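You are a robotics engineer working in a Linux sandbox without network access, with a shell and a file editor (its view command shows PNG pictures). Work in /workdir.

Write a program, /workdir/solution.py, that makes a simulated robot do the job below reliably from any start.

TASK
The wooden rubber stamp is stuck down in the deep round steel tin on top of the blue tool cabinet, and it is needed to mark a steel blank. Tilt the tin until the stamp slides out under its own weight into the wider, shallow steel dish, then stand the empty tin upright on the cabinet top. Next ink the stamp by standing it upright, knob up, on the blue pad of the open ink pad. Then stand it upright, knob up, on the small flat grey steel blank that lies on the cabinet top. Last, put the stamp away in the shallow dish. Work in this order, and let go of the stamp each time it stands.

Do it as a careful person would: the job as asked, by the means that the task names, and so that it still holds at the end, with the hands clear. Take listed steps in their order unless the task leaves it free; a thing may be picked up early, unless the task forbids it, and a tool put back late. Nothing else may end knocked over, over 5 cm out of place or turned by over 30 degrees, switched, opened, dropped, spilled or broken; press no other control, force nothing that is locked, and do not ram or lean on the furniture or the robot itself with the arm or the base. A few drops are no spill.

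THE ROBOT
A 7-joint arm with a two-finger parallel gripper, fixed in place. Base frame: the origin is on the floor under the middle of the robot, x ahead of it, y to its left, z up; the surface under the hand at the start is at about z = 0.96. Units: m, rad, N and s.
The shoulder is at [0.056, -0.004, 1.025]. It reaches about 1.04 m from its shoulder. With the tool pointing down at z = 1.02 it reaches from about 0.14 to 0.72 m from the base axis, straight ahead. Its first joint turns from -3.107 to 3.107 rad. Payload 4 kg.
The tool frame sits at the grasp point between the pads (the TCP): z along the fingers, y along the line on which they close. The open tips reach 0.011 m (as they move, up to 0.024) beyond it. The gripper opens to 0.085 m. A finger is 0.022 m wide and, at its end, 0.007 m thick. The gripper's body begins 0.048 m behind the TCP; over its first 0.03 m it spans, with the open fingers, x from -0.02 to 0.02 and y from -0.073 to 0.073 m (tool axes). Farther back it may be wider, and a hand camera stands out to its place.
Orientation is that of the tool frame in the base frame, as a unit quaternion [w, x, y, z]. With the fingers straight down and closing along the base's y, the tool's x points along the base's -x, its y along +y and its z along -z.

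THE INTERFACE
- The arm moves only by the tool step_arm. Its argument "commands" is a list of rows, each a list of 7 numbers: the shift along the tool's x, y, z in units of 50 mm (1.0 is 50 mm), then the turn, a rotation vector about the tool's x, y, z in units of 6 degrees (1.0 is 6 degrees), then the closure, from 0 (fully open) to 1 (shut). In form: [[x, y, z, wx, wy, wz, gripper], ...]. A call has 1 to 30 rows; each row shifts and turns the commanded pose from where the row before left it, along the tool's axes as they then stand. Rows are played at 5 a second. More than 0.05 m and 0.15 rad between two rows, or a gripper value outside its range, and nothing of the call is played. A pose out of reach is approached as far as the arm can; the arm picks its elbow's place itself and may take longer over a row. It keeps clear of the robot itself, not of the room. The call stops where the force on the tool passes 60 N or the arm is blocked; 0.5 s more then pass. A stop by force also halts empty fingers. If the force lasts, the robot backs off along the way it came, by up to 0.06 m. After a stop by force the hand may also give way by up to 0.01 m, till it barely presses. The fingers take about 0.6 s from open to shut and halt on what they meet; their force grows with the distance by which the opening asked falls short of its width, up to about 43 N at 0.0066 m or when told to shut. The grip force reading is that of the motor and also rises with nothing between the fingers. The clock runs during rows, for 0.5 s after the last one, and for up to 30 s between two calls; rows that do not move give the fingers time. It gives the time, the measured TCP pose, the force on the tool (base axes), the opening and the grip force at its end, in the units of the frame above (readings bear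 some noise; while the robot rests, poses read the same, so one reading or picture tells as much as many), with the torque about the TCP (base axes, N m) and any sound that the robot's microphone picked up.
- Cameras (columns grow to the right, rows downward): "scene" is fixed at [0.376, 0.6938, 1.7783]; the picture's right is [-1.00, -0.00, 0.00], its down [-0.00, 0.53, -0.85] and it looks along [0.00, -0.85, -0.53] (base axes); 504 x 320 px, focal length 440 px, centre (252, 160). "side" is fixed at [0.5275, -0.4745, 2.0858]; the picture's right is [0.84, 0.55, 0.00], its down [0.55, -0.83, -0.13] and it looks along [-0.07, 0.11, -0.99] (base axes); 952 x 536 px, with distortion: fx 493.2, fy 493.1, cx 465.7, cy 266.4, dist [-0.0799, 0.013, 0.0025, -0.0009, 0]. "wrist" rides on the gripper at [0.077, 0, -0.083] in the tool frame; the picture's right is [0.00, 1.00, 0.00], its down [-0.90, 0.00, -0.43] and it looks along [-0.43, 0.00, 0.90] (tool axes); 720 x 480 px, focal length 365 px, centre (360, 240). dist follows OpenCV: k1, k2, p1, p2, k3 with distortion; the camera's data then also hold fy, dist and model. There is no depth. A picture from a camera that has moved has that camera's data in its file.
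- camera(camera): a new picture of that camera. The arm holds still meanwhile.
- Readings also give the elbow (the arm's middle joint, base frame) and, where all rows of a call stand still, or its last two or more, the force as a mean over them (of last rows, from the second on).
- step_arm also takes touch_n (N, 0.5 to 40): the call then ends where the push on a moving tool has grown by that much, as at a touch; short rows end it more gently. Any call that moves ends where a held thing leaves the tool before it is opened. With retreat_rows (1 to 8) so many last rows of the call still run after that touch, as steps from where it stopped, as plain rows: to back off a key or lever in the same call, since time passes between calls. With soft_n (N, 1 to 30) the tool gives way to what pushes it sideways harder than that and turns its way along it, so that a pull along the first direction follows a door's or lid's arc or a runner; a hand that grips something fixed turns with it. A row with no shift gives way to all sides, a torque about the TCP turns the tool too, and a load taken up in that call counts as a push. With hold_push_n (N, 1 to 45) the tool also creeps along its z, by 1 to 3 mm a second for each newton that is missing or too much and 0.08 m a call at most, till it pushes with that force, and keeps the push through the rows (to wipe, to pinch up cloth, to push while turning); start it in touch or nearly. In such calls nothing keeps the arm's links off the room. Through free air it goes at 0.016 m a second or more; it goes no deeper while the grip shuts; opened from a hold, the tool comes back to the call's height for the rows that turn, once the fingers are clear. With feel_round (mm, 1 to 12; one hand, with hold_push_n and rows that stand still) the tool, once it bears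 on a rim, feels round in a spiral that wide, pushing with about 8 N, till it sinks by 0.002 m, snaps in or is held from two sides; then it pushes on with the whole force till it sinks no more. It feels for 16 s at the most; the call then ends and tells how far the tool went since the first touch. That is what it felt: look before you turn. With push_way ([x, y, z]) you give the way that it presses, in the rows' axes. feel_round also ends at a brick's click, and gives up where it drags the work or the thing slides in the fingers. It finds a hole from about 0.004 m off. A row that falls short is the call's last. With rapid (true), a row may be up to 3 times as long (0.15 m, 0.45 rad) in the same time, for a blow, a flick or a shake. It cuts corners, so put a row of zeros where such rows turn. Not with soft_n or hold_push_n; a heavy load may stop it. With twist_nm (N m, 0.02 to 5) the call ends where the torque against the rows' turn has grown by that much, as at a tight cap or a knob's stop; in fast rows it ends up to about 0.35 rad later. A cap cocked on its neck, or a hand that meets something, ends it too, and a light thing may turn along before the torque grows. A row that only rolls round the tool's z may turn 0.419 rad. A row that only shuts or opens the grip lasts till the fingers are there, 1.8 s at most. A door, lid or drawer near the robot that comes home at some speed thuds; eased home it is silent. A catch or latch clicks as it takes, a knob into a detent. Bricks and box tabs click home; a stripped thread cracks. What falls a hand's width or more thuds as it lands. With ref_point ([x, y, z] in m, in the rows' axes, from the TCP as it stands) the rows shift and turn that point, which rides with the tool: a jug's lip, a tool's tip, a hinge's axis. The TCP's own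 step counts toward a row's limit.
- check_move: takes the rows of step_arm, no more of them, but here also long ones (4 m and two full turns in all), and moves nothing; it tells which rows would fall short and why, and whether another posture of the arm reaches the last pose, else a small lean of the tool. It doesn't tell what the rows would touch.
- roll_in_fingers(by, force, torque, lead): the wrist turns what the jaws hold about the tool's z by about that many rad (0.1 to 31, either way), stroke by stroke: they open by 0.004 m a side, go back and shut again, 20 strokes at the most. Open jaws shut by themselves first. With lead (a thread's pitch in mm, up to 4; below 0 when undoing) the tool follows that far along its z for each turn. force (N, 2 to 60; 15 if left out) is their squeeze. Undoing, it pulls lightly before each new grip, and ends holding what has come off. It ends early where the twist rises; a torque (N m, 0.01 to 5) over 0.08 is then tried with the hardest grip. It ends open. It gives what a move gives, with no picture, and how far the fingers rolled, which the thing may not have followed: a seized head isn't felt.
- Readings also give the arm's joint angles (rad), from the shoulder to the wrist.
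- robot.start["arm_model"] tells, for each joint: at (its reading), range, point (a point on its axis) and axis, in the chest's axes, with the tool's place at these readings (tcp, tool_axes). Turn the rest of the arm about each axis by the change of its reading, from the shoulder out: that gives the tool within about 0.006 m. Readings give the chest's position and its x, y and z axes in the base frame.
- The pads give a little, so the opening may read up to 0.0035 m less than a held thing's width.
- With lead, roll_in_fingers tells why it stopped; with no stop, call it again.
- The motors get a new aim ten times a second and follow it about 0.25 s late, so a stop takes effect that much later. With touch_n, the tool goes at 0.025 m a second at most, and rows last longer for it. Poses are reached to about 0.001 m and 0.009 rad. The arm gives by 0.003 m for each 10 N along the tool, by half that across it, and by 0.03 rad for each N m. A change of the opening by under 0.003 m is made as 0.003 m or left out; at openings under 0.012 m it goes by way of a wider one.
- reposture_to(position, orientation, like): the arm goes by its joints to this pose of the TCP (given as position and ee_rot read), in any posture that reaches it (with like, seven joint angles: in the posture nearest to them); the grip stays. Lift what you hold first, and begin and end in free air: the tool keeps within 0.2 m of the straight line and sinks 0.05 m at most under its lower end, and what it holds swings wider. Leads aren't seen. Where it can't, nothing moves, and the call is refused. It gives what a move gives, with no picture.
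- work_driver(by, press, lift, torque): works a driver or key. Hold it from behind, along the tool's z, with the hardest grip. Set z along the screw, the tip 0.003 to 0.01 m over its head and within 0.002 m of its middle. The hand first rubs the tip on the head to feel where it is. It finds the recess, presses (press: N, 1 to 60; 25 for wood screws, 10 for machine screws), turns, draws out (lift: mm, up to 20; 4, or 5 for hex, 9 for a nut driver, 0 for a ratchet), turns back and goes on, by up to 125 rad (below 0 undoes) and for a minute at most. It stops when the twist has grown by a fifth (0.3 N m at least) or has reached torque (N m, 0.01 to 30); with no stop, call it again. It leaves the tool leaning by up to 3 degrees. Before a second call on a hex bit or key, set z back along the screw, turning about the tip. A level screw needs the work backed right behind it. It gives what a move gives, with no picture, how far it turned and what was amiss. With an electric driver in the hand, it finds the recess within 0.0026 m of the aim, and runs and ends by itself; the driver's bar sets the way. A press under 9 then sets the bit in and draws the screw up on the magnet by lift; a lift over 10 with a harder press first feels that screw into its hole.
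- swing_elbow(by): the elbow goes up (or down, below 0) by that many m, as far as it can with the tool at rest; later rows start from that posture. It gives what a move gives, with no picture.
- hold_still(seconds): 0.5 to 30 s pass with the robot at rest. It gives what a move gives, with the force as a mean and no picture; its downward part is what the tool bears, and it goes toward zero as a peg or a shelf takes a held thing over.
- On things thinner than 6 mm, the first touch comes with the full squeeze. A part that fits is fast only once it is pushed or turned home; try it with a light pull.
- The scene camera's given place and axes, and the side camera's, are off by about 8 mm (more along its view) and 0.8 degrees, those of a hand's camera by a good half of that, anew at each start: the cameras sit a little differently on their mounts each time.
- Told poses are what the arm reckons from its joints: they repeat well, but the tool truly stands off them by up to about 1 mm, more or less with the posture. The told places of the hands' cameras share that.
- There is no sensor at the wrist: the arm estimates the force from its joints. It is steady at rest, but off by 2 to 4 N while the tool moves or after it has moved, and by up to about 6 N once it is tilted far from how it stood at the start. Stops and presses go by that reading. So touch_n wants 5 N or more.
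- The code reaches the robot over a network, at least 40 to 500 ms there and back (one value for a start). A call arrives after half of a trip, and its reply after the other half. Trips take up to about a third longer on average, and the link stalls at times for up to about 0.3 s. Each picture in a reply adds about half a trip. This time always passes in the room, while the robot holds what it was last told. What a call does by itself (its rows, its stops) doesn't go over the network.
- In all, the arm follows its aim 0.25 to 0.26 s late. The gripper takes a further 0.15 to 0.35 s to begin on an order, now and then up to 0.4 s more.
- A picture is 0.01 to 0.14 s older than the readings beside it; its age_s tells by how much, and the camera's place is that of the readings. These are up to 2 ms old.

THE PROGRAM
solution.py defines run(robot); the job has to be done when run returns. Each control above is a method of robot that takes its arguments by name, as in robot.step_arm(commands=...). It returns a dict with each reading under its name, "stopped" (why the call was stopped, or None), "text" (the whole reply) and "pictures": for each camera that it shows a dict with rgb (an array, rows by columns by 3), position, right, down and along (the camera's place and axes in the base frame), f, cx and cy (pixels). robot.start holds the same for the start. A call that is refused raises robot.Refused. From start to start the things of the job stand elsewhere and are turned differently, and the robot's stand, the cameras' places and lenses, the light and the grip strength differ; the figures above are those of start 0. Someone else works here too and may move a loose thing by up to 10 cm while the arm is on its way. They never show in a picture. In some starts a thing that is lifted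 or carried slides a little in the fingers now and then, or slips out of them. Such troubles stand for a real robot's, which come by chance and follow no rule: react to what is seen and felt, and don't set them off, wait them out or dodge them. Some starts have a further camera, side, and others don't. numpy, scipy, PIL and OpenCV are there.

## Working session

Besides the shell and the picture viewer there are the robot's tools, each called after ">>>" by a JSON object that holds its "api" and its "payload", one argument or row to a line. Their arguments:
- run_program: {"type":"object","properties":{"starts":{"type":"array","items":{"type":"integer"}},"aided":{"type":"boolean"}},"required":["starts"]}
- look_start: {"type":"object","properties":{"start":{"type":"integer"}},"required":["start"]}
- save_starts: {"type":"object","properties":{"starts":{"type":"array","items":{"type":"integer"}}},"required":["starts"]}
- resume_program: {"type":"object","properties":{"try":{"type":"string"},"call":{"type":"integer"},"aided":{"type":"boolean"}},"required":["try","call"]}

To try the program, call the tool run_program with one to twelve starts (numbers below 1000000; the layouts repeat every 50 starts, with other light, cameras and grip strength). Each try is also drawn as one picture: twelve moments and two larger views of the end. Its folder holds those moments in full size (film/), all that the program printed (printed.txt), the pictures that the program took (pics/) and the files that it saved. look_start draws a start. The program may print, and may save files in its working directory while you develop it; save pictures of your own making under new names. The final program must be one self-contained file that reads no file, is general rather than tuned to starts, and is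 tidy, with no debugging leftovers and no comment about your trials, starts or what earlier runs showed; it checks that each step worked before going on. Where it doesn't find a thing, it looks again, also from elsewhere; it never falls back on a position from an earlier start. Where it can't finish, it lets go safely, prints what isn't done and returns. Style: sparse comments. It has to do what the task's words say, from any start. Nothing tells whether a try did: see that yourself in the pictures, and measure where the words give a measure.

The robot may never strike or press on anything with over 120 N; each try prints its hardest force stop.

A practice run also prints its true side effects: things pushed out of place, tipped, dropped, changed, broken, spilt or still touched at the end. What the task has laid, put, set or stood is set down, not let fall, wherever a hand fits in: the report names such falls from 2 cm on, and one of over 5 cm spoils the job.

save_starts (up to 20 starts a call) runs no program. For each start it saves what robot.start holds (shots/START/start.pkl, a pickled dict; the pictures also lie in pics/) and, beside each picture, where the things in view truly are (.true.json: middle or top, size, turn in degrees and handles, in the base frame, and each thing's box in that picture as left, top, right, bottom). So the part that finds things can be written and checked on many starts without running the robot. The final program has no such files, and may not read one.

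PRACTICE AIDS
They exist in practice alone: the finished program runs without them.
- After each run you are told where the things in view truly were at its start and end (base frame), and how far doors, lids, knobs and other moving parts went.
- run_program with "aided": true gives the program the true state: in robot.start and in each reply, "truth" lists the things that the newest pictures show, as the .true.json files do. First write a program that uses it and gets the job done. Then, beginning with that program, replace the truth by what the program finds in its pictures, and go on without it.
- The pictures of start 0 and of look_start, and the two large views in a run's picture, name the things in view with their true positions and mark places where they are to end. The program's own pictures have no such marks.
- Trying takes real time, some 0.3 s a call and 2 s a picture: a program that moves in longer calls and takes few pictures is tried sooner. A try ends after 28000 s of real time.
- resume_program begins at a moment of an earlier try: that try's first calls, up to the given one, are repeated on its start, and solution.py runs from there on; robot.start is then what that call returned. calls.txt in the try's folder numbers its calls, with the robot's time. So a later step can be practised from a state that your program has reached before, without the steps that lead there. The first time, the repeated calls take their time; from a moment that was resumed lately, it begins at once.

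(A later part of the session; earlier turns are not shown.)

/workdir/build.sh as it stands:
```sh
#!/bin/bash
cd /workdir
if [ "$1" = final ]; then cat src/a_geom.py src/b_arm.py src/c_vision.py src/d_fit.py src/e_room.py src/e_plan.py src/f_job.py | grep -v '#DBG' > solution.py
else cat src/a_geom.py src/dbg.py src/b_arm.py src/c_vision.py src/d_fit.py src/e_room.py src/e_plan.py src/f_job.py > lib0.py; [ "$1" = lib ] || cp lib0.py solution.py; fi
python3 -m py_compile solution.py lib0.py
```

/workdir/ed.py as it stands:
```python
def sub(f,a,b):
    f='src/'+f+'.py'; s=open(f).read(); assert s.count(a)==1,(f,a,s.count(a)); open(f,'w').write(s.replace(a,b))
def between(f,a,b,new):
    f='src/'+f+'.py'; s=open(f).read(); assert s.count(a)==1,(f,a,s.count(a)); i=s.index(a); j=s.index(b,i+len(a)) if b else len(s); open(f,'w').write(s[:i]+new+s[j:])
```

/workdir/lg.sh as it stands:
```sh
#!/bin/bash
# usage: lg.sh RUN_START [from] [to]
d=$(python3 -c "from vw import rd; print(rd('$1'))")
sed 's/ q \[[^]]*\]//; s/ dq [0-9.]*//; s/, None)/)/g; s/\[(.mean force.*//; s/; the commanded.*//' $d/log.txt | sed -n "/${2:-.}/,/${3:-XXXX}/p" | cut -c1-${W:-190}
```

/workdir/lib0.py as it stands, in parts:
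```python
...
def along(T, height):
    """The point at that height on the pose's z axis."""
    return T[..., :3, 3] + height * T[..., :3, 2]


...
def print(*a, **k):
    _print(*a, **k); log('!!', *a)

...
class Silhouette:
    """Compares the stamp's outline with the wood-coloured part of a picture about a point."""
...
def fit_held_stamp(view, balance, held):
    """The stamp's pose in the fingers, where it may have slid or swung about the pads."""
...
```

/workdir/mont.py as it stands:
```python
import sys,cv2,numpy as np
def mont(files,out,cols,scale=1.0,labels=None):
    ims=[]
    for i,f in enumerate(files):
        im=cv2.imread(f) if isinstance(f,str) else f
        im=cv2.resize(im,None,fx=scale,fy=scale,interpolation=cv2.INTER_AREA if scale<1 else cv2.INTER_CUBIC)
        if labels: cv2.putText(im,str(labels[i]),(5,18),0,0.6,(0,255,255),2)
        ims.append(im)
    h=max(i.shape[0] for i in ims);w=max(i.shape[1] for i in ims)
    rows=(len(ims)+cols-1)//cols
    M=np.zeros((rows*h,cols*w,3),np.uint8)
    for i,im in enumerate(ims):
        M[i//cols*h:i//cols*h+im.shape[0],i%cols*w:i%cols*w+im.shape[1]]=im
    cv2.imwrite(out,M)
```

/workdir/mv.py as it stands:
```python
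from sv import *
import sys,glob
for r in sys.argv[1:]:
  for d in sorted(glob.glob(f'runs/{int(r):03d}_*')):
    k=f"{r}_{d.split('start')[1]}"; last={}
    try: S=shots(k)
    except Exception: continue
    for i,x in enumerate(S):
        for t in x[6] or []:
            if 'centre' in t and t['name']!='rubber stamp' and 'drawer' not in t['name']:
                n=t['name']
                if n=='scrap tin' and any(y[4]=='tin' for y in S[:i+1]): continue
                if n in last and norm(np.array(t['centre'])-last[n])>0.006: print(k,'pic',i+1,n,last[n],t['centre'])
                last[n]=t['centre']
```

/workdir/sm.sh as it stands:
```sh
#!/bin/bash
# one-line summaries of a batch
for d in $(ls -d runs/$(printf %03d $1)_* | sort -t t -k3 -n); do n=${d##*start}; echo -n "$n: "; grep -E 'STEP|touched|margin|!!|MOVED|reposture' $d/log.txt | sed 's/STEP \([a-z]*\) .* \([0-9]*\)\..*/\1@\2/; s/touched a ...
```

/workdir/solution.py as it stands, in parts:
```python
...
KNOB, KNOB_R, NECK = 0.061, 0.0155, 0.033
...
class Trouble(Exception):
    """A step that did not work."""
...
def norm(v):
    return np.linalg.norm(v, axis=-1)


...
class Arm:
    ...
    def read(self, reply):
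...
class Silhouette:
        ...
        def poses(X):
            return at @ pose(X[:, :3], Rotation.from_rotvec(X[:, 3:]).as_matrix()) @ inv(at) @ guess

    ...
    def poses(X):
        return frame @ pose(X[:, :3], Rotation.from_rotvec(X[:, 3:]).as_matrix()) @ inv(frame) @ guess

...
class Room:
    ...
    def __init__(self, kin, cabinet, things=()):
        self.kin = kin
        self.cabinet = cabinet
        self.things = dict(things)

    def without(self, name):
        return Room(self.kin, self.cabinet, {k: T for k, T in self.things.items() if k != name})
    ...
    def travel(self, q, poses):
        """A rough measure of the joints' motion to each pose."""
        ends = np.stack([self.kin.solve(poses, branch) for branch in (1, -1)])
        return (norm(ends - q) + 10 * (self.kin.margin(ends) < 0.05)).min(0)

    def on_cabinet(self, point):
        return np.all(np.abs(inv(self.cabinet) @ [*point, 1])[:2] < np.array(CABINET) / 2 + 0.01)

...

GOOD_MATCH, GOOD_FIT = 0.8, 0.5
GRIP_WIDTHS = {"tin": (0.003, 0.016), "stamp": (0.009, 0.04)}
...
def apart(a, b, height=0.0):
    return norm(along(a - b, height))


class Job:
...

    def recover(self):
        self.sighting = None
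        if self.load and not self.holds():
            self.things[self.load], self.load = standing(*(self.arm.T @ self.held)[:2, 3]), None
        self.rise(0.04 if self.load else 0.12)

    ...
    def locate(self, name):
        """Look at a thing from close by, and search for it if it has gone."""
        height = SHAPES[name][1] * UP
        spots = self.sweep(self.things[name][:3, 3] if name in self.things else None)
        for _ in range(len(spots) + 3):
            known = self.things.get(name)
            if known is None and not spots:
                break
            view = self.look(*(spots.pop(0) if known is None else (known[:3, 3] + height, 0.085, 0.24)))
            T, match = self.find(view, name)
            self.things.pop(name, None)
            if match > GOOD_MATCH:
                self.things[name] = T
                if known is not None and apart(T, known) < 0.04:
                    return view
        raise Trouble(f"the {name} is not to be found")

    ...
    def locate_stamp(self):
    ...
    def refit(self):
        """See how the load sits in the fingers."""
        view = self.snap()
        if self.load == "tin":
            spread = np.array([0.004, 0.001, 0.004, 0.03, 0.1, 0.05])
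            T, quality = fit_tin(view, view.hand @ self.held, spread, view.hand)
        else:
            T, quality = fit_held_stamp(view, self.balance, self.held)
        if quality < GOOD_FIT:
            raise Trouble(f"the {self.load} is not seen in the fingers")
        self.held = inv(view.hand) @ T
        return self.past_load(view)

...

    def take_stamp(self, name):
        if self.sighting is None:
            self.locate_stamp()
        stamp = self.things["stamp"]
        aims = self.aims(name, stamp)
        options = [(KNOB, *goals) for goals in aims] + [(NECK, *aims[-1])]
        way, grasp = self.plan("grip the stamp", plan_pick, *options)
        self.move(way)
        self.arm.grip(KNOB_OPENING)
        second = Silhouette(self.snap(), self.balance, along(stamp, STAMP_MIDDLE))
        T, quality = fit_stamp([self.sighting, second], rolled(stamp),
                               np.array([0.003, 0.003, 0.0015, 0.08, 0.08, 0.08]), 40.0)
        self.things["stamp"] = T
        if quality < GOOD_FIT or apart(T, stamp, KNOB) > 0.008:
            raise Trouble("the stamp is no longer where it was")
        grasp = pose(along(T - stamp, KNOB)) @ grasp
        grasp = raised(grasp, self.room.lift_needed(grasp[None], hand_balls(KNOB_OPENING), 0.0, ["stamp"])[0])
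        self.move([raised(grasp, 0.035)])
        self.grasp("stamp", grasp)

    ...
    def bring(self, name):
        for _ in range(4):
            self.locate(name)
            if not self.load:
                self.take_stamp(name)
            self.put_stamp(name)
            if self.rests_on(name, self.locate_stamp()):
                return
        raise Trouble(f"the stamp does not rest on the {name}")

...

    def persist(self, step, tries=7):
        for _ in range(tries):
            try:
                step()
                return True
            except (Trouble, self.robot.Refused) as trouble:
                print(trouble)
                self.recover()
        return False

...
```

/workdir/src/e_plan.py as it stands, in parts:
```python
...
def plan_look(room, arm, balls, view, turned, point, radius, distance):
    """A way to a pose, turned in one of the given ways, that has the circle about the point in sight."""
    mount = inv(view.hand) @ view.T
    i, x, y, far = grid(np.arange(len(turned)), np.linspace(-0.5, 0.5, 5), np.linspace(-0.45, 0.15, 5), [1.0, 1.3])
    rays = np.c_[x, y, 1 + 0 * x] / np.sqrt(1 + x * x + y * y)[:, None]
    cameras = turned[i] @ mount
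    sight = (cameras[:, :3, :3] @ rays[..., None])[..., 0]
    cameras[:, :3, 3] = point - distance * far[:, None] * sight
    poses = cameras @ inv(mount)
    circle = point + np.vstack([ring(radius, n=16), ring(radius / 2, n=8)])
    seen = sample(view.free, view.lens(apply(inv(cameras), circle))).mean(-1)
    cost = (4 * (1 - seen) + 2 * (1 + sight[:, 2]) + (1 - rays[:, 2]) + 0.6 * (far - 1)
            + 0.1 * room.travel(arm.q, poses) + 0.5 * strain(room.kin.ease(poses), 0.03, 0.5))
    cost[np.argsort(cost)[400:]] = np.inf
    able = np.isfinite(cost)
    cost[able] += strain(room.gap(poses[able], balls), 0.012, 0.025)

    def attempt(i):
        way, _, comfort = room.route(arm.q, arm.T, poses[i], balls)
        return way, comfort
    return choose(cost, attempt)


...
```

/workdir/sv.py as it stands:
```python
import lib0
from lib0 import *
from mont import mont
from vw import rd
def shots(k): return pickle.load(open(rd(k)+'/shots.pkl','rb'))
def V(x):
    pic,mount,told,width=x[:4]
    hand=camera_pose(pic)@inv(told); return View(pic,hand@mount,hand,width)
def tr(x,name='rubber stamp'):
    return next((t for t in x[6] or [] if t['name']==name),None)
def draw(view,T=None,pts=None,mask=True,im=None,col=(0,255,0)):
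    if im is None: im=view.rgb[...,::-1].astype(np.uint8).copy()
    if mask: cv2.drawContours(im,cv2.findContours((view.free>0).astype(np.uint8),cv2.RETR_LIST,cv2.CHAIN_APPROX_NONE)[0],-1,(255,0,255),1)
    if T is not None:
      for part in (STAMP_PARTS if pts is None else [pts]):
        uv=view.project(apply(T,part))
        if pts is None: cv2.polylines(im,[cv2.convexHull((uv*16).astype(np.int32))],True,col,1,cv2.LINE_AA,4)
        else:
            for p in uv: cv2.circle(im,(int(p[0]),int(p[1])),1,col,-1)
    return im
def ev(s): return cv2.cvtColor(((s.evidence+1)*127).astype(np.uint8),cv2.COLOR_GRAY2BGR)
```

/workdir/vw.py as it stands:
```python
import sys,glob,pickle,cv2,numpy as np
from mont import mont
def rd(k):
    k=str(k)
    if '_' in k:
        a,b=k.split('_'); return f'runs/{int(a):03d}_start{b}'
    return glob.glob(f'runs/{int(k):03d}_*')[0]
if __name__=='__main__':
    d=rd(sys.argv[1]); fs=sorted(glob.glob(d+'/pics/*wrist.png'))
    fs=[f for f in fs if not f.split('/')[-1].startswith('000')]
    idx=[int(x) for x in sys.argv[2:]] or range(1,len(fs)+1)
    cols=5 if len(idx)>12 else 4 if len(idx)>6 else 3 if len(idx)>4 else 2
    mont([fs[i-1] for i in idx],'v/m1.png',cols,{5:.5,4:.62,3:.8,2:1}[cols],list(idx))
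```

```bash
cd /workdir && export OMP_NUM_THREADS=1 OPENBLAS_NUM_THREADS=1 && ./sm.sh 15; python3 mv.py 15; ./lg.sh 15_35 "STEP stand the stamp" | head -70
```

```text
24: find@0 RP MOVED tape pour@37 MOVED tape stand@89 t2 ink@111 t3 p(17,5,0) stand@166 t2 b(20,9,0) put@212 t1 !Done. 
25: find@0 RP pour@35 stand@91 t-2 ink@116 t2 p(17,5,1) stand@172 t0 RP b(19,10,0) put@234 t0 !Done. 
26: find@0 RP pour@10 stand@70 t3 ink@95 t3 !arm keeps its posture: it found no way there; nothing moved RP p(18,9,0) stand@160 RP !stamp SLIP RP !blank is not to be found !blank is not to be found t-3 b(19,8,0) put@378 t1 !Done. 
27: find@0 RP pour@34 stand@85 t2 ink@106 t3 RP p(20,16,0) stand@170 t1 b(19,9,0) put@226 t0 !Done. 
28: find@0 RP pour@17 stand@84 t4 ink@113 t0 p(16,8,0) stand@174 t1 b(19,10,0) put@224 t2 !Done. 
29: find@0 RP pour@14 stand@73 t0 ink@97 t0 p(18,12,0) stand@155 t0 b(19,9,0) put@200 t0 !Done. 
30: find@0 RP pour@11 stand@72 t1 ink@94 t-0 p(19,16,0) stand@148 t17 b(12,4,0) put@192 !stamp SLIP t2 !Done. 
31: find@0 RP pour@33 stand@88 t5 ink@109 t4 p(17,9,0) stand@160 t1 b(20,10,0) put@207 t0 !Done. 
32: find@0 RP pour@31 stand@81 t2 ink@101 t3 p(18,11,0) stand@154 t2 b(19,9,0) put@199 t1 !Done. 
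33: find@0 RP pour@11 stand@73 t4 RP ink@105 t1 p(15,12,1) stand@162 t2 b(20,10,0) put@208 t3 !Done. 
34: find@0 RP pour@12 stand@69 t0 ink@88 t1 p(20,15,0) stand@141 t3 b(19,10,0) put@188 t2 !Done. 
35: find@0 RP pour@17 stand@78 t-0 ink@104 t0 p(19,15,0) stand@160 !stamp is not seen in fingers !stamp is not seen in fingers !stamp is not seen in fingers !stamp is not seen in fingers !stamp is not seen in fingers !stamp is not seen in fingers !stamp is not seen in fingers !Not done: stand stamp on blank; put stamp in dish 
STEP stand the stamp on the blank 160.4
  choose plan_look 397 tried 1 comfort 0.48 cost 0.087
  move 17 t 168.9 at [0.368, -0.106, 1.097] miss 0.9 0.005 F [-1.8, -1.3, -0.4] w 0.085
picture 20 ('p tin', [0.606, -0.077, 0.997], -71.0, 0) ('stamp', [0.349, -0.427, 1.013], 115.0, 0, [[0.349, -0.427, 1.035]])
  find blank [0.372, -0.074] 72.0 0.97
  find blank [0.372, -0.074] 72.0 0.97
  choose plan_pick 1398 tried 1 comfort 0.341 cost 0.364
  move 16 t 174.5 at [0.348, -0.424, 1.095] miss 0.4 0.007 F [-1.5, 0.5, -0.1] w 0.085
  grip 0.043 0.044 0.1 [-1.5, 0.5, -0.2] 
picture 21 ('p tin', [0.606, -0.077, 0.997], -71.0, 0) ('stamp', [0.349, -0.427, 1.013], 115.0, 0, [[0.349, -0.427, 1.035]])
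  stamp fit [0.349, -0.428, 1.012] [0.348, -0.428, 1.034] tilt 1 yaw 115 xz -0.009 q 0.954 [7415, 7066, 7061, 6846, 6922, 2893]
  move 1 t 178.6 at [0.348, -0.425, 1.081] miss 0.8 0.004 F [-1.8, 0.1, 0.4] w 0.044
  move 6 t 180.7 at [0.349, -0.424, 1.045] miss 1.1 0.004 F [-2.6, 0.8, 1.3] w 0.044
  grip 0.0 0.031 34.1 [-2.2, 0.7, 1.5] 
  move 4 t 184.1 at [0.349, -0.425, 1.076] miss 1.0 0.0 F [-1.2, -0.1, 0.0] w 0.031
picture 22 ('p tin', [0.606, -0.077, 0.997], -71.0, 0) ('stamp', [0.348, -0.427, 1.043], 115.0, 1, [[0.349, -0.427, 1.064]])
  stamp fit [0.348, -0.426, 1.043] [0.348, -0.425, 1.065] tilt 2 yaw 116 xz -0.032 q 0.943 [3988, 3842, 3829, 3772, 3734, 3810, 3829, 3650, 3687]
  choose plan_set_down 6 tried 1 comfort 0.481 cost 0.182
  move 21 t 190.2 at [0.375, -0.074, 1.075] miss 1.7 0.003 F [-1.0, 0.8, -0.2] w 0.031
picture 23 ('p tin', [0.606, -0.077, 0.997], -71.0, 0) ('stamp', [0.372, -0.075, 1.042], 70.0, 2, [[0.372, -0.076, 1.064]])
  stamp fit [0.372, -0.076, 1.041] [0.372, -0.076, 1.063] tilt 0 yaw 72 xz -0.003 q 0.468 [1915, 1769, 1770, 1696, 1469, 1726, 1768, 1586, 1600]
!! the stamp is not seen in the fingers
  choose plan_look 342 tried 2 comfort 0.446 cost 0.592
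  move 10 t 194.1 at [0.358, -0.219, 1.148] miss 2.1 0.009 F [-1.8, -0.6, -0.5] w 0.031
picture 24 ('p tin', [0.606, -0.077, 0.997], -71.0, 0) ('stamp', [0.368, -0.217, 1.115], 31.0, 21, [[0.36, -0.218, 1.136]])
  find pad [0.351, -0.428] 116.0 0.963
  find dish [0.459, -0.233] 0.0 0.743
  find blank [0.37, -0.076] 72.0 0.97
  find blank [0.37, -0.076] 72.0 0.97
picture 25 ('p tin', [0.606, -0.077, 0.997], -71.0, 0) ('stamp', [0.368, -0.217, 1.115], 31.0, 21, [[0.36, -0.218, 1.136]])
  stamp fit [0.368, -0.217, 1.116] [0.361, -0.218, 1.137] tilt 19 yaw 32 xz 0.291 q 0.876 [3721, 3576, 3573, 3516, 2712, 3544, 3559, 3398, 3386]
  choose plan_set_down 6 tried 1 comfort 0.444 cost 0.066
  move 10 t 201.1 at [0.371, -0.074, 1.075] miss 1.5 0.006 F [-1.8, -0.4, -0.4] w 0.031
picture 26 ('p tin', [0.606, -0.077, 0.997], -71.0, 0) ('stamp', [0.368, -0.075, 1.042], 70.0, 2, [[0.368, -0.076, 1.064]])
  stamp fit [0.369, -0.075, 1.042] [0.369, -0.076, 1.064] tilt 1 yaw 71 xz 0.008 q 0.458 [1914, 1766, 1766, 1701, 1490, 1721, 1768, 1594, 1598]
!! the stamp is not seen in the fingers
  choose plan_look 339 tried 2 comfort 0.44 cost 0.592
  move 10 t 205.1 at [0.356, -0.22, 1.148] miss 1.6 0.004 F [-1.7, -1.3, -1.1] w 0.031
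picture 27 ('p tin', [0.606, -0.077, 0.997], -71.0, 0) ('stamp', [0.366, -0.219, 1.116], 31.0, 21, [[0.358, -0.219, 1.136]])
  find pad [0.351, -0.426] 116.0 0.961
  find dish [0.459, -0.233] 0.0 0.738
  find blank [0.371, -0.077] 72.0 0.972
  find blank [0.371, -0.077] 72.0 0.972
picture 28 ('p tin', [0.606, -0.077, 0.997], -71.0, 0) ('stamp', [0.366, -0.218, 1.116], 31.0, 21, [[0.358, -0.219, 1.136]])
  stamp fit [0.366, -0.219, 1.117] [0.359, -0.219, 1.138] tilt 19 yaw 33 xz 0.284 q 0.876 [3728, 3580, 3580, 3510, 2468, 3542, 3572, 3400, 3415]
  choose plan_set_down 6 tried 1 comfort 0.441 cost 0.065
  move 10 t 212.1 at [0.372, -0.075, 1.074] miss 1.5 0.005 F [-0.7, 0.2, 0.1] w 0.031
picture 29 ('p tin', [0.606, -0.077, 0.997], -71.0, 0) ('stamp', [0.37, -0.075, 1.041], 70.0, 2, [[0.37, -0.076, 1.063]])
  stamp fit [0.371, -0.075, 1.041] [0.372, -0.075, 1.063] tilt 1 yaw 71 xz -0.012 q 0.467 [1950, 1811, 1808, 1749, 1678, 1761, 1810, 1615, 1644]
!! the stamp is not seen in the fingers
  choose plan_look 340 tried 2 comfort 0.441 cost 0.591
  move 10 t 216.1 at [0.358, -0.22, 1.149] miss 1.1 0.009 F [-1.2, 0.2, -0.5] w 0.031
picture 30 ('p tin', [0.606, -0.077, 0.997], -71.0, 0) ('stamp', [0.367, -0.219, 1.117], 31.0, 21, [[0.359, -0.22, 1.137]])
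  find pad [0.351, -0.426] 116.0 0.967
  find dish [0.459, -0.234] 0.0 0.739
  find blank [0.37, -0.076] 72.0 0.971
  find blank [0.37, -0.076] 72.0 0.971
picture 31 ('p tin', [0.606, -0.077, 0.997], -71.0, 0) ('stamp', [0.367, -0.219, 1.117], 32.0, 21, [[0.36, -0.219, 1.137]])
  stamp fit [0.367, -0.219, 1.118] [0.361, -0.219, 1.139] tilt 18 yaw 33 xz 0.272 q 0.874 [3729, 3582, 3579, 3494, 2486, 3546, 3575, 3376, 3418]
  choose plan_set_down 6 tried 1 comfort 0.443 cost 0.063
  move 10 t 222.8 at [0.372, -0.075, 1.074] miss 1.6 0.005 F [-1.1, 0.6, -0.8] w 0.031
picture 32 ('p tin', [0.606, -0.077, 0.997], -71.0, 0) ('stamp', [0.37, -0.076, 1.041], 70.0, 3, [[0.37, -0.077, 1.063]])
  stamp fit [0.371, -0.076, 1.041] [0.371, -0.076, 1.063] tilt 1 yaw 72 xz 0.012 q 0.468 [1936, 1787, 1787, 1727, 1660, 1750, 1795, 1633, 1596]
!! the stamp is not seen in the fingers
  choose plan_look 340 tried 2 comfort 0.438 cost 0.591
  move 10 t 226.9 at [0.358, -0.219, 1.148] miss 0.4 0.004 F [-2.2, -0.2, 0.1] w 0.031
picture 33 ('p tin', [0.606, -0.077, 0.997], -71.0, 0) ('stamp', [0.367, -0.217, 1.116], 31.0, 21, [[0.359, -0.218, 1.136]])
  find pad [0.351, -0.426] 116.0 0.963
  find dish [0.459, -0.233] 0.0 0.738
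  find blank [0.37, -0.076] 72.0 0.971
```

```bash
cd /workdir && ./lg.sh 15_26 "STEP stand the stamp" "STEP put" | grep -v -E "choose|find (tape|tin|pad|dish)" | head -120
```

```text
STEP stand the stamp on the blank 160.2
  move 4 t 165.7 at [0.315, -0.512, 1.141] miss 1.0 0.003 F [1.1, 0.2, -1.6] w 0.085
  reposture [-0.747, -0.053, -0.0, 1.618, 0.243, 0.914, -0.383] [-0.78, -0.052, -0.028, 1.616, 0.237, 0.913, -0.375] 168.8
  move 9 t 171.6 at [0.374, -0.27, 1.1] miss 1.4 0.002 F [2.2, 1.9, -1.0] w 0.085
picture 20 ('p tin', [0.557, -0.201, 0.997], -81.0, 0) ('stamp', [0.326, -0.543, 1.013], -111.0, 0, [[0.326, -0.543, 1.035]])
  find blank [0.373, -0.268] 163.0 0.976
  find blank [0.373, -0.268] 163.0 0.976
  move 17 t 177.2 at [0.327, -0.54, 1.096] miss 0.9 0.004 F [2.4, -0.4, 0.8] w 0.085
  grip 0.043 0.043 0.2 [1.6, -1.3, -0.9] 
picture 21 ('p tin', [0.557, -0.201, 0.997], -81.0, 0) ('stamp', [0.326, -0.543, 1.013], -111.0, 0, [[0.326, -0.543, 1.035]])
  stamp fit [0.326, -0.542, 1.012] [0.327, -0.543, 1.034] tilt 1 yaw 69 xz 0.01 q 0.965 [6671, 6321, 6294, 6109, 6094, 2636]
  move 1 t 181.1 at [0.328, -0.54, 1.081] miss 0.7 0.005 F [1.0, 0.7, -0.7] w 0.043
  move 6 t 183.2 at [0.327, -0.539, 1.046] miss 0.6 0.005 F [-0.1, 0.0, 0.7] w 0.043
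  grip 0.0 0.031 43.2 [-0.1, -0.4, 1.2] 
  move 4 t 186.4 at [0.327, -0.54, 1.076] miss 0.4 0.002 F [1.5, -0.2, -1.3] w 0.031
picture 22 ('p tin', [0.557, -0.201, 0.997], -81.0, 0) ('stamp', [0.326, -0.543, 1.043], -111.0, 0, [[0.326, -0.543, 1.065]])
  stamp fit [0.326, -0.543, 1.043] [0.326, -0.544, 1.065] tilt 2 yaw 69 xz 0.029 q 0.918 [3082, 2945, 2941, 2867, 2867, 2903, 2953, 2871, 2834]
  move 19 t 191.0 at [0.36, -0.324, 1.075] miss 58.0 0.347 F [0.6, 1.2, -1.6] w 0.0 stopped in row 16: the held thing left the tool
!! the stamp has slipped out of the fingers
  move 4 t 192.5 at [0.36, -0.324, 1.102] miss 0.5 0.002 F [1.5, -0.3, -1.5] w 0.0
  grip 0.085 0.085 0.0 [2.0, -0.3, -1.3] 
  move 6 t 196.4 at [0.375, -0.27, 1.101] miss 0.6 0.01 F [0.4, 1.9, -2.1] w 0.085
picture 23 ('p tin', [0.557, -0.201, 0.997], -81.0, 0) ('stamp', [0.401, -0.313, 0.98], -22.0, 81, [[0.409, -0.293, 0.984]])
  find blank [0.373, -0.268] 164.0 0.794
  find blank [0.373, -0.268] 164.0 0.794
  move 19 t 203.3 at [0.438, -0.467, 1.441] miss 2.8 0.008 F [0.8, 4.8, -4.0] w 0.085
  move 18 t 207.6 at [0.289, -0.269, 1.212] miss 1.1 0.004 F [2.2, 1.9, -0.5] w 0.085
picture 24 ('p tin', [0.557, -0.201, 0.997], -81.0, 0) ('stamp', [0.401, -0.313, 0.98], -22.0, 81, [[0.409, -0.293, 0.984]])
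  find blank [0.371, -0.267] 163.0 0.784
  reposture [-0.747, -0.053, -0.0, 1.618, 0.243, 0.914, -0.383] [-0.695, -0.056, 0.052, 1.623, 0.244, 0.909, -0.38] 215.6
  move 16 t 219.6 at [0.362, -0.262, 1.449] miss 1.1 0.003 F [2.1, 0.9, -2.6] w 0.085
picture 25 ('p tin', [0.557, -0.201, 0.997], -81.0, 0) ('stamp', [0.401, -0.313, 0.98], -22.0, 81, [[0.409, -0.293, 0.984]])
  find blank [0.374, -0.264] 163.0 0.779
  move 8 t 224.9 at [0.387, -0.172, 1.366] miss 0.2 0.002 F [2.5, 1.5, -0.3] w 0.085
picture 26 ('p tin', [0.557, -0.201, 0.997], -81.0, 0) ('stamp', [0.401, -0.313, 0.98], -22.0, 81, [[0.409, -0.293, 0.984]])
  find blank [0.372, -0.264] 163.0 0.819
  move 14 t 231.5 at [0.356, -0.25, 1.117] miss 1.2 0.003 F [1.8, -0.4, 0.3] w 0.085
picture 27 ('p tin', [0.557, -0.201, 0.997], -81.0, 0) ('stamp', [0.401, -0.313, 0.98], -22.0, 81, [[0.409, -0.293, 0.984]])
  find blank [0.372, -0.268] 164.0 0.79
  find blank [0.372, -0.268] 164.0 0.79
  move 7 t 235.1 at [0.398, -0.204, 1.176] miss 1.2 0.003 F [-0.4, 0.0, -0.5] w 0.085
picture 28 ('p tin', [0.557, -0.201, 0.997], -81.0, 0) ('stamp', [0.401, -0.313, 0.98], -22.0, 81, [[0.409, -0.293, 0.984]])
  find blank [0.372, -0.266] 163.0 0.832
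  move 7 t 238.5 at [0.361, -0.249, 1.117] miss 1.0 0.007 F [1.1, 1.3, 0.4] w 0.085
picture 29 ('p tin', [0.557, -0.201, 0.997], -81.0, 0) ('stamp', [0.401, -0.313, 0.98], -22.0, 81, [[0.409, -0.293, 0.984]])
  find blank [0.373, -0.268] 164.0 0.78
  find blank [0.373, -0.268] 164.0 0.78
  move 14 t 243.5 at [0.405, -0.408, 1.349] miss 1.9 0.006 F [1.2, 1.4, -2.2] w 0.085
picture 30 ('p tin', [0.557, -0.201, 0.997], -81.0, 0) ('stamp', [0.401, -0.313, 0.98], -22.0, 81, [[0.409, -0.293, 0.984]])
  find blank [0.378, -0.267] 164.0 0.616
  move 16 t 250.2 at [0.509, -0.146, 1.171] miss 2.0 0.008 F [0.4, 0.7, -0.8] w 0.085
picture 31 ('p tin', [0.557, -0.201, 0.997], -81.0, 0) ('stamp', [0.401, -0.313, 0.98], -22.0, 81, [[0.409, -0.293, 0.984]])
  find blank [0.644, -0.066] 1.0 0.452
  move 18 t 255.9 at [0.352, -0.489, 1.174] miss 2.0 0.007 F [1.2, -0.4, 0.2] w 0.085
picture 32 ('p tin', [0.557, -0.201, 0.997], -81.0, 0) ('stamp', [0.401, -0.313, 0.98], -22.0, 81, [[0.409, -0.293, 0.984]])
  find blank [0.635, -0.491] 175.0 0.599
  move 11 t 261.6 at [0.518, -0.509, 1.173] miss 1.0 0.004 F [2.1, 1.5, -1.2] w 0.085
picture 33 ('p tin', [0.557, -0.201, 0.997], -81.0, 0) ('stamp', [0.401, -0.313, 0.98], -22.0, 81, [[0.409, -0.293, 0.984]])
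  find blank [0.377, -0.584] 175.0 0.617
!! the blank is not to be found
  move 15 t 266.8 at [0.401, -0.288, 1.244] miss 0.4 0.005 F [1.6, 1.2, -0.6] w 0.085
picture 34 ('p tin', [0.557, -0.201, 0.997], -81.0, 0) ('stamp', [0.401, -0.313, 0.98], -22.0, 81, [[0.409, -0.293, 0.984]])
  find blank [0.372, -0.266] 163.0 0.794
  move 10 t 272.4 at [0.378, -0.431, 1.347] miss 1.4 0.01 F [2.3, 1.7, -2.1] w 0.085
picture 35 ('p tin', [0.557, -0.201, 0.997], -81.0, 0) ('stamp', [0.401, -0.313, 0.98], -22.0, 81, [[0.409, -0.293, 0.984]])
  find blank [0.372, -0.264] 161.0 0.73
  move 11 t 278.3 at [0.476, -0.258, 1.322] miss 1.3 0.008 F [1.5, 0.7, -0.7] w 0.085
picture 36 ('p tin', [0.557, -0.201, 0.997], -81.0, 0) ('stamp', [0.401, -0.313, 0.98], -22.0, 81, [[0.409, -0.293, 0.984]])
  find blank [0.371, -0.264] 163.0 0.822
  move 14 t 284.6 at [0.351, -0.254, 1.116] miss 1.1 0.004 F [1.4, 0.3, 0.2] w 0.085
picture 37 ('p tin', [0.557, -0.201, 0.997], -81.0, 0) ('stamp', [0.401, -0.313, 0.98], -22.0, 81, [[0.409, -0.293, 0.984]])
  find blank [0.373, -0.268] 164.0 0.798
  find blank [0.373, -0.268] 164.0 0.798
  move 13 t 289.3 at [0.333, -0.495, 1.174] miss 0.4 0.004 F [3.3, 1.0, -1.6] w 0.085
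picture 38 ('p tin', [0.557, -0.201, 0.997], -81.0, 0) ('stamp', [0.401, -0.313, 0.98], -22.0, 81, [[0.409, -0.293, 0.984]])
  find blank [0.638, -0.491] 175.0 0.581
  move 12 t 295.2 at [0.517, -0.508, 1.173] miss 1.8 0.005 F [0.8, 1.7, -0.6] w 0.085
picture 39 ('p tin', [0.557, -0.201, 0.997], -81.0, 0) ('stamp', [0.401, -0.313, 0.98], -22.0, 81, [[0.409, -0.293, 0.984]])
  find blank [0.375, -0.584] 175.0 0.638
  move 19 t 300.9 at [0.502, -0.165, 1.174] miss 0.5 0.008 F [0.6, 2.1, -0.6] w 0.085
picture 40 ('p tin', [0.557, -0.201, 0.997], -81.0, 0) ('stamp', [0.401, -0.313, 0.98], -22.0, 81, [[0.409, -0.293, 0.984]])
  find blank [0.374, -0.266] 164.0 0.615
  move 8 t 304.9 at [0.408, -0.191, 1.176] miss 1.0 0.009 F [0.7, 0.7, -0.5] w 0.085
picture 41 ('p tin', [0.557, -0.201, 0.997], -81.0, 0) ('stamp', [0.401, -0.313, 0.98], -22.0, 81, [[0.409, -0.293, 0.984]])
  find blank [0.372, -0.267] 162.0 0.812
  move 7 t 308.2 at [0.353, -0.258, 1.117] miss 0.2 0.004 F [1.9, 1.7, -0.8] w 0.085
picture 42 ('p tin', [0.557, -0.201, 0.997], -81.0, 0) ('stamp', [0.401, -0.313, 0.98], -22.0, 81, [[0.409, -0.293, 0.984]])
  find blank [0.373, -0.268] 164.0 0.797
  find blank [0.373, -0.268] 164.0 0.797
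!! the blank is not to be found
  move 8 t 312.0 at [0.402, -0.288, 1.244] miss 0.8 0.007 F [2.2, 1.5, -2.9] w 0.085
picture 43 ('p tin', [0.557, -0.201, 0.997], -81.0, 0) ('stamp', [0.401, -0.313, 0.98], -22.0, 81, [[0.409, -0.293, 0.984]])
  find blank [0.372, -0.266] 163.0 0.803
  move 8 t 317.2 at [0.354, -0.256, 1.117] miss 0.4 0.006 F [0.1, 1.3, -0.3] w 0.085
picture 44 ('p tin', [0.557, -0.201, 0.997], -81.0, 0) ('stamp', [0.401, -0.313, 0.98], -22.0, 81, [[0.409, -0.293, 0.984]])
  find blank [0.373, -0.268] 164.0 0.797
  find blank [0.373, -0.268] 164.0 0.797
  move 15 t 322.3 at [0.378, -0.431, 1.348] miss 1.2 0.005 F [0.5, 2.1, -1.2] w 0.085
picture 45 ('p tin', [0.557, -0.201, 0.997], -81.0, 0) ('stamp', [0.401, -0.313, 0.98], -22.0, 81, [[0.409, -0.293, 0.984]])
  find blank [0.372, -0.264] 161.0 0.7
  move 11 t 328.0 at [0.475, -0.258, 1.322] miss 1.3 0.005 F [1.0, 1.3, -1.2] w 0.085
picture 46 ('p tin', [0.557, -0.201, 0.997], -81.0, 0) ('stamp', [0.401, -0.313, 0.98], -22.0, 81, [[0.409, -0.293, 0.984]])
  find blank [0.372, -0.264] 164.0 0.835
  move 14 t 334.3 at [0.352, -0.261, 1.117] miss 1.1 0.004 F [1.0, 0.4, -0.4] w 0.085
picture 47 ('p tin', [0.557, -0.201, 0.997], -81.0, 0) ('stamp', [0.401, -0.313, 0.98], -22.0, 81, [[0.409, -0.293, 0.984]])
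  find blank [0.373, -0.268] 164.0 0.819
  find blank [0.373, -0.268] 164.0 0.819
  move 7 t 337.9 at [0.334, -0.311, 1.102] miss 0.7 0.002 F [2.8, 1.8, -1.5] w 0.085
picture 48 ('p tin', [0.557, -0.201, 0.997], -81.0, 0) ('stamp', [0.401, -0.313, 0.98], -22.0, 81, [[0.409, -0.293, 0.984]])
  find blank [0.371, -0.268] 162.0 0.779
  stamp fit [0.401, -0.313, 0.981] [0.41, -0.293, 0.986] tilt 77 yaw 158 xz 0.05 q 0.823 [2471, 2931, 2137]
  stamp fit [0.401, -0.313, 0.981] [0.41, -0.293, 0.986] tilt 76 yaw 158 xz 0.033 q 0.82 [3102, 3004, 2976, 2900, 2871, 2238]
  move 18 t 345.4 at [0.413, -0.284, 1.047] miss 0.7 0.006 F [1.5, -0.7, 0.7] w 0.085
  grip 0.043 0.043 0.1 [1.5, -0.3, 0.8] 
picture 49 ('p tin', [0.557, -0.201, 0.997], -81.0, 0) ('stamp', [0.401, -0.313, 0.98], -22.0, 81, [[0.409, -0.293, 0.984]])
  stamp fit [0.401, -0.313, 0.982] [0.409, -0.293, 0.987] tilt 76 yaw 157 xz 0.02 q 0.804 [7395, 6974, 6937, 6500, 6355, 4790]
  move 1 t 348.8 at [0.412, -0.285, 1.033] miss 0.4 0.007 F [0.6, -0.3, -0.1] w 0.043
  move 6 t 350.9 at [0.413, -0.285, 0.997] miss 0.6 0.006 F [-0.2, 0.0, 0.6] w 0.043
  grip 0.0 0.031 43.1 [-0.1, 0.0, 1.0] 
  move 3 t 354.1 at [0.413, -0.285, 1.028] miss 0.4 0.003 F [-0.4, -0.2, -2.0] w 0.031
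```

```bash
cd /workdir && export OMP_NUM_THREADS=1 OPENBLAS_NUM_THREADS=1 && cat > t34.py <<'EOF'
from sv import *
lib0.log=lambda *a:None
S=shots('15_35'); ims=[]
for i in (22,23):
    x=S[i-1]; v=V(x); T,q=fit_held_stamp(v,x[7],x[5]); s=Silhouette(v,x[7],along(T,.045))
    im=draw(v,T); e=cv2.resize(ev(s),(480,480)); ims.append(np.hstack([im,e])); print(q,x[7])
S=shots('15_26')
a=draw(V(S[22])); b=draw(V(S[23]))
cv2.imwrite('v/m1.png',np.vstack(ims+[cv2.resize(np.hstack([a,b]),(1200,400))]))
EOF
python3 t34.py
```

```text
0.943091016346782 [1.0663025  0.99235284 0.9483404 ]
0.4677430977019432 [1.0663025  0.99235284 0.9483404 ]
```

View /workdir/v/m1.png

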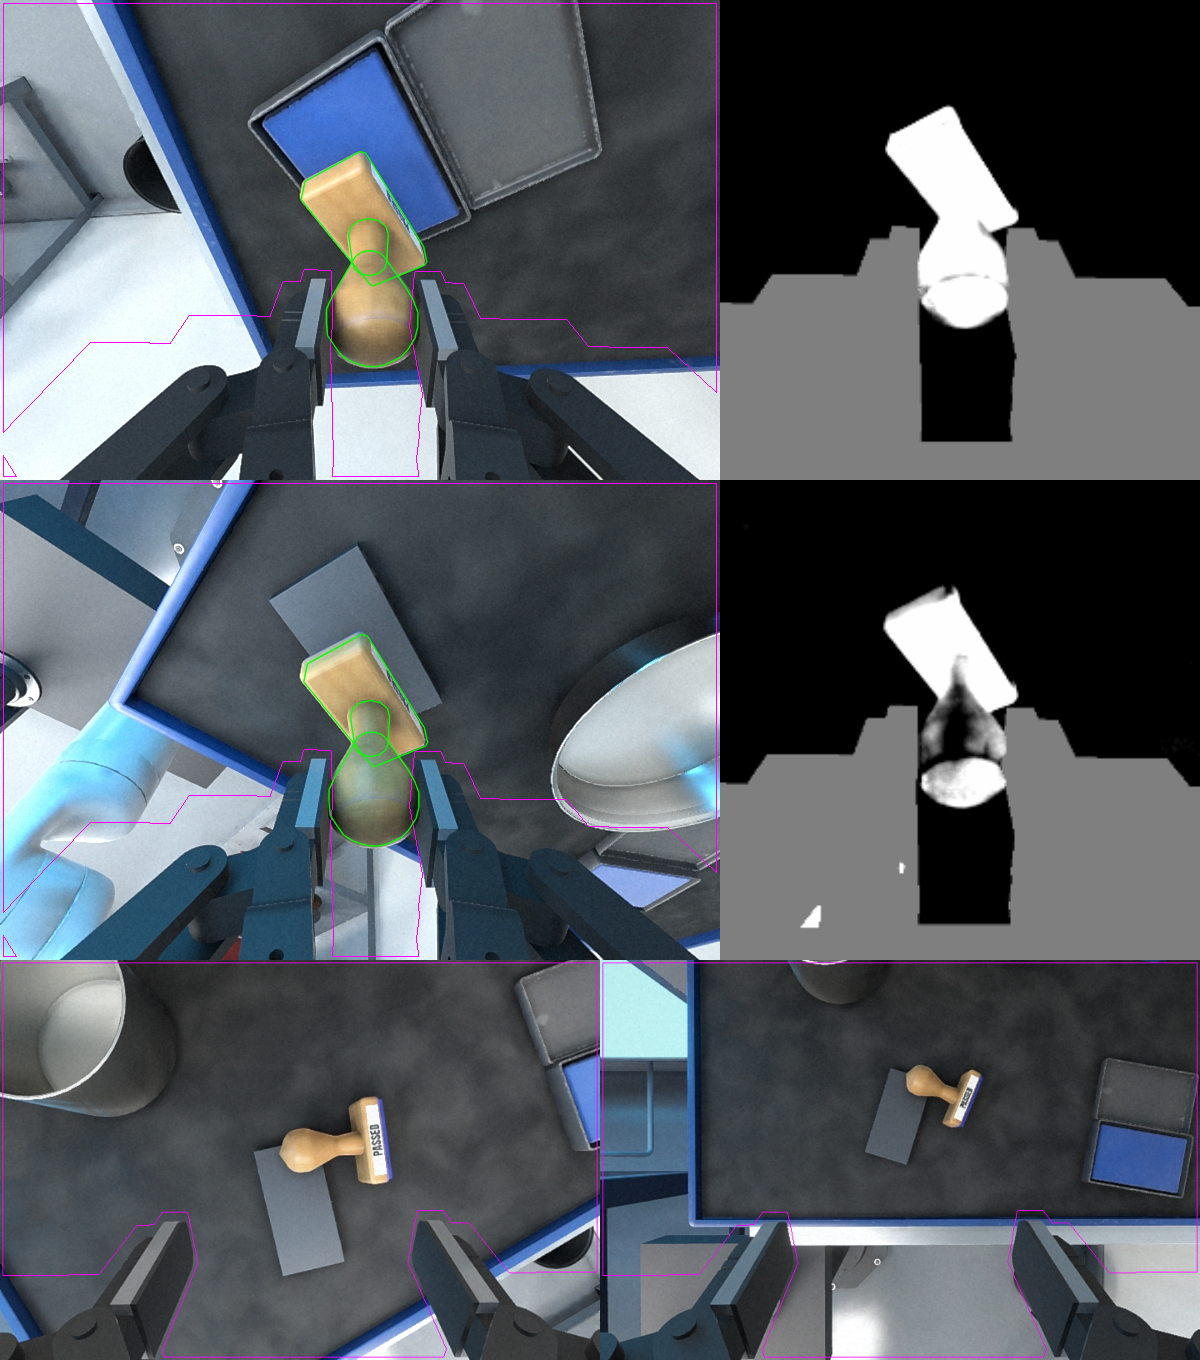

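```bash
cd /workdir && export OMP_NUM_THREADS=1 OPENBLAS_NUM_THREADS=1 && grep -h "stamp fit" runs/01[2-5]_*/log.txt | python3 -c "
import sys,re,numpy as np
d={}
for l in sys.stdin:
    q=float(re.search(r' q (\S+)',l).group(1)); n=len(l.split('[')[-1].split(','))
    d.setdefault(n,[]).append(q)
for n,v in d.items(): print(n,len(v),np.sort(v)[:25].round(2))
"; grep -B3 -A1 MOVED runs/015_start24/log.txt | cut -c1-150; ./lg.sh 15_30 "STEP stand the stamp" "STEP put" | tail -22
```

```text
3 268 [-0.01 -0.01  0.1   0.11  0.24  0.27  0.3   0.33  0.37  0.39  0.47  0.52
  0.55  0.57  0.59  0.59  0.6   0.61  0.61  0.62  0.63  0.66  0.67  0.7
  0.7 ]
6 271 [0.36 0.4  0.4  0.42 0.47 0.55 0.57 0.57 0.58 0.6  0.61 0.61 0.63 0.66
 0.7  0.7  0.72 0.73 0.73 0.74 0.74 0.74 0.75 0.75 0.76]
10 66 [0.58 0.71 0.72 0.73 0.76 0.79 0.81 0.82 0.83 0.86 0.87 0.88 0.88 0.88
 0.88 0.89 0.9  0.9  0.9  0.9  0.9  0.91 0.91 0.91 0.92]
9 248 [0.46 0.46 0.46 0.46 0.47 0.47 0.47 0.47 0.61 0.7  0.71 0.73 0.74 0.75
 0.76 0.76 0.77 0.77 0.78 0.78 0.78 0.79 0.79 0.79 0.8 ]
  move 12 t 25.7 at [0.341, -0.476, 1.179] miss 1.4 0.011 q [-0.76, 0.27, 0.28, 1.21, 0.05, 1.24, -0.29] dq 0.05 F [-0.1, 1.5, 0.5] w 0.085
picture 3 ('p tin', [0.55, -0.095, 0.997], -90.0, 0, None) ('stamp', [0.55, -0.095, 1.003], -90.0, 0, [[0.55, -0.095, 1.025]])
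  find tape [0.597, -0.446] 0.0 0.902
MOVED tape
  find pad [0.411, -0.539] 110.0 0.982
--
  move 7 t 58.7 at [0.505, -0.084, 1.148] miss 1.3 0.007 q [0.17, 0.12, -0.23, 1.79, 0.99, 1.26, -1.77] dq 0.01 F [-0.4, -0.3, -1.1] w 0.007
picture 8 ('p tin', [0.552, -0.063, 1.108], -76.0, 1, None) ('stamp', [0.551, -0.062, 1.114], -76.0, 1, [[0.55, -0.063, 1.135]])
  find tape [0.61, -0.445] 0.0 0.957
MOVED tape
  find pad [0.412, -0.543] 110.0 0.93
  move 14 t 176.8 at [0.368, -0.349, 1.075] miss 0.9 0.005 F [1.7, -1.1, -1.4] w 0.031
picture 23 ('p tin', [0.542, -0.13, 0.997], -81.0, 0) ('stamp', [0.372, -0.35, 1.042], -12.0, 1, [[0.372, -0.349, 1.064]])
  stamp fit [0.372, -0.349, 1.044] [0.372, -0.349, 1.066] tilt 0 yaw 168 xz -0.003 q 0.955 [3276, 3120, 3120, 3025, 3059, 3083, 3112, 3024, 3015]
  find blank [0.372, -0.35] 169.0 0.986
  move 3 t 179.4 at [0.366, -0.348, 1.062] miss 0.7 0.004 F [0.6, -0.9, 0.0] w 0.031
  move 18 t 182.6 at [0.367, -0.349, 1.056] miss 11.3 0.002 F [-0.6, 0.1, 1.0] w 0.029 stopped in row 12: the force on the tool changed by as much as was asked
  move 15 t 184.3 at [0.367, -0.349, 1.056] miss 14.5 0.002 F [-0.2, -0.3, 1.4] w 0.029 stopped in row 6: the force on the tool changed by as much as was asked
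  move 15 t 186.1 at [0.367, -0.349, 1.056] miss 14.5 0.002 F [-1.0, 0.2, 0.7] w 0.029 stopped in row 6: the force on the tool changed by as much as was asked
  touched at 17.059
  grip 0.049 0.05 0.1 [-0.7, -0.1, 0.0] 
  move 5 t 189.1 at [0.367, -0.348, 1.106] miss 0.8 0.002 F [1.0, -1.4, -1.9] w 0.05
  grip 0.085 0.085 0.1 [1.0, -1.4, -1.9] 
  choose plan_look 400 tried 1 comfort 0.461 cost 0.055
  move 6 t 192.3 at [0.339, -0.34, 1.119] miss 0.9 0.007 F [1.6, -0.7, -1.2] w 0.085
picture 24 ('p tin', [0.542, -0.13, 0.997], -81.0, 0) ('stamp', [0.365, -0.344, 1.007], -4.0, 0, [[0.365, -0.344, 1.029]])
  find pad [0.429, -0.505] 102.0 0.996
  find dish [0.561, -0.339] 0.0 0.471
  find blank [0.372, -0.349] 168.0 0.947
  stamp fit [0.365, -0.344, 1.008] [0.365, -0.344, 1.03] tilt 1 yaw -3 xz 0.006 q 0.901 [3225, 1719, 2034]
  find blank [0.372, -0.349] 168.0 0.947
  margin blank [12.052, 4.521] 0.668
STEP put the stamp in the dish 192.3
```

```bash
cd /workdir && export OMP_NUM_THREADS=1 OPENBLAS_NUM_THREADS=1 && python3 - <<'EOF'
from ed import *
import re
s=open('src/e_plan.py').read()
print(s.count('0.1 * room.travel(arm.q'))
s=s.replace('0.1 * room.travel(arm.q','room.effort(arm.q')
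open('src/e_plan.py','w').write(s)
sub('e_room','''    def on_cabinet(self, point):''','''    def effort(self, q, poses):
        """A cost for the joints' motion, and for poses like those in which a step has failed."""
        cost = 0.1 * self.travel(q, poses)
        for T in self.failed_at:
            unlike = norm(poses[..., :3, 3] - T[:3, 3]) / 0.1, norm(norm(poses[..., :3, :3] - T[:3, :3]))
            cost += np.exp(-np.square(unlike).sum(0))
        return cost

    def on_cabinet(self, point):''')
sub('e_room','''        self.things = dict(things)
''','''        self.things = dict(things)
        self.failed_at = []
''')
sub('f_job','''    def recover(self):
        self.sighting = None
''','''    def recover(self):
        self.room.failed_at.append(self.arm.T)
        self.sighting = None
''')
sub('f_job','''    def persist(self, step, tries=7):
''','''    def persist(self, step, tries=7):
        self.room.failed_at.clear()
''')
sub('f_job','GOOD_MATCH, GOOD_FIT = 0.8, 0.5','GOOD_MATCH, GOOD_FIT, FAIR_FIT = 0.8, 0.5, 0.2')
sub('f_job','''        if quality < GOOD_FIT:
            raise Trouble(f"the {self.load} is not seen in the fingers")''','''        if quality < (GOOD_FIT if self.load == "tin" else FAIR_FIT):
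            raise Trouble(f"the {self.load} is not seen in the fingers")''')
sub('f_job','if quality < GOOD_FIT or apart(T, stamp, KNOB) > 0.008','if quality < FAIR_FIT or apart(T, stamp, KNOB) > 0.008')
sub('f_job','''            if match > GOOD_MATCH:
                self.things[name] = T
                if known''','''            if match > (0.6 if known is not None and apart(T, known) < 0.008 else GOOD_MATCH):
                self.things[name] = T
                if known''')
sub('f_job','''        for _ in range(4):
            self.locate(name)
''','''        for _ in range(4):
            if not self.load and self.sighting is None:
                self.locate_stamp()
            self.locate(name)
''')
sub('f_job','''    def take_stamp(self, name):
        if self.sighting is None:
            self.locate_stamp()
''','''    def take_stamp(self, name):
''')
EOF
./build.sh; grep -n "effort" solution.py
```

```text
5
825:    def effort(self, q, poses):
936:            + room.effort(arm.q, poses) + 0.5 * strain(room.kin.ease(poses), 0.03, 0.5))
996:    return choose(cost + room.effort(arm.q, poses[:, 0]), attempt)
1007:        pairs = (hand_cost(room, hands, PINCH_OPENING, ["tin"]) + room.effort(arm.q, hands))[:, None] + cost
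1030:    return choose(costs + hand_cost(room, poses, width) + room.effort(arm.q, poses), attempt)
1082:    cost += hand_cost(room, grasps, KNOB_OPENING) + room.effort(arm.q, grasps)
```

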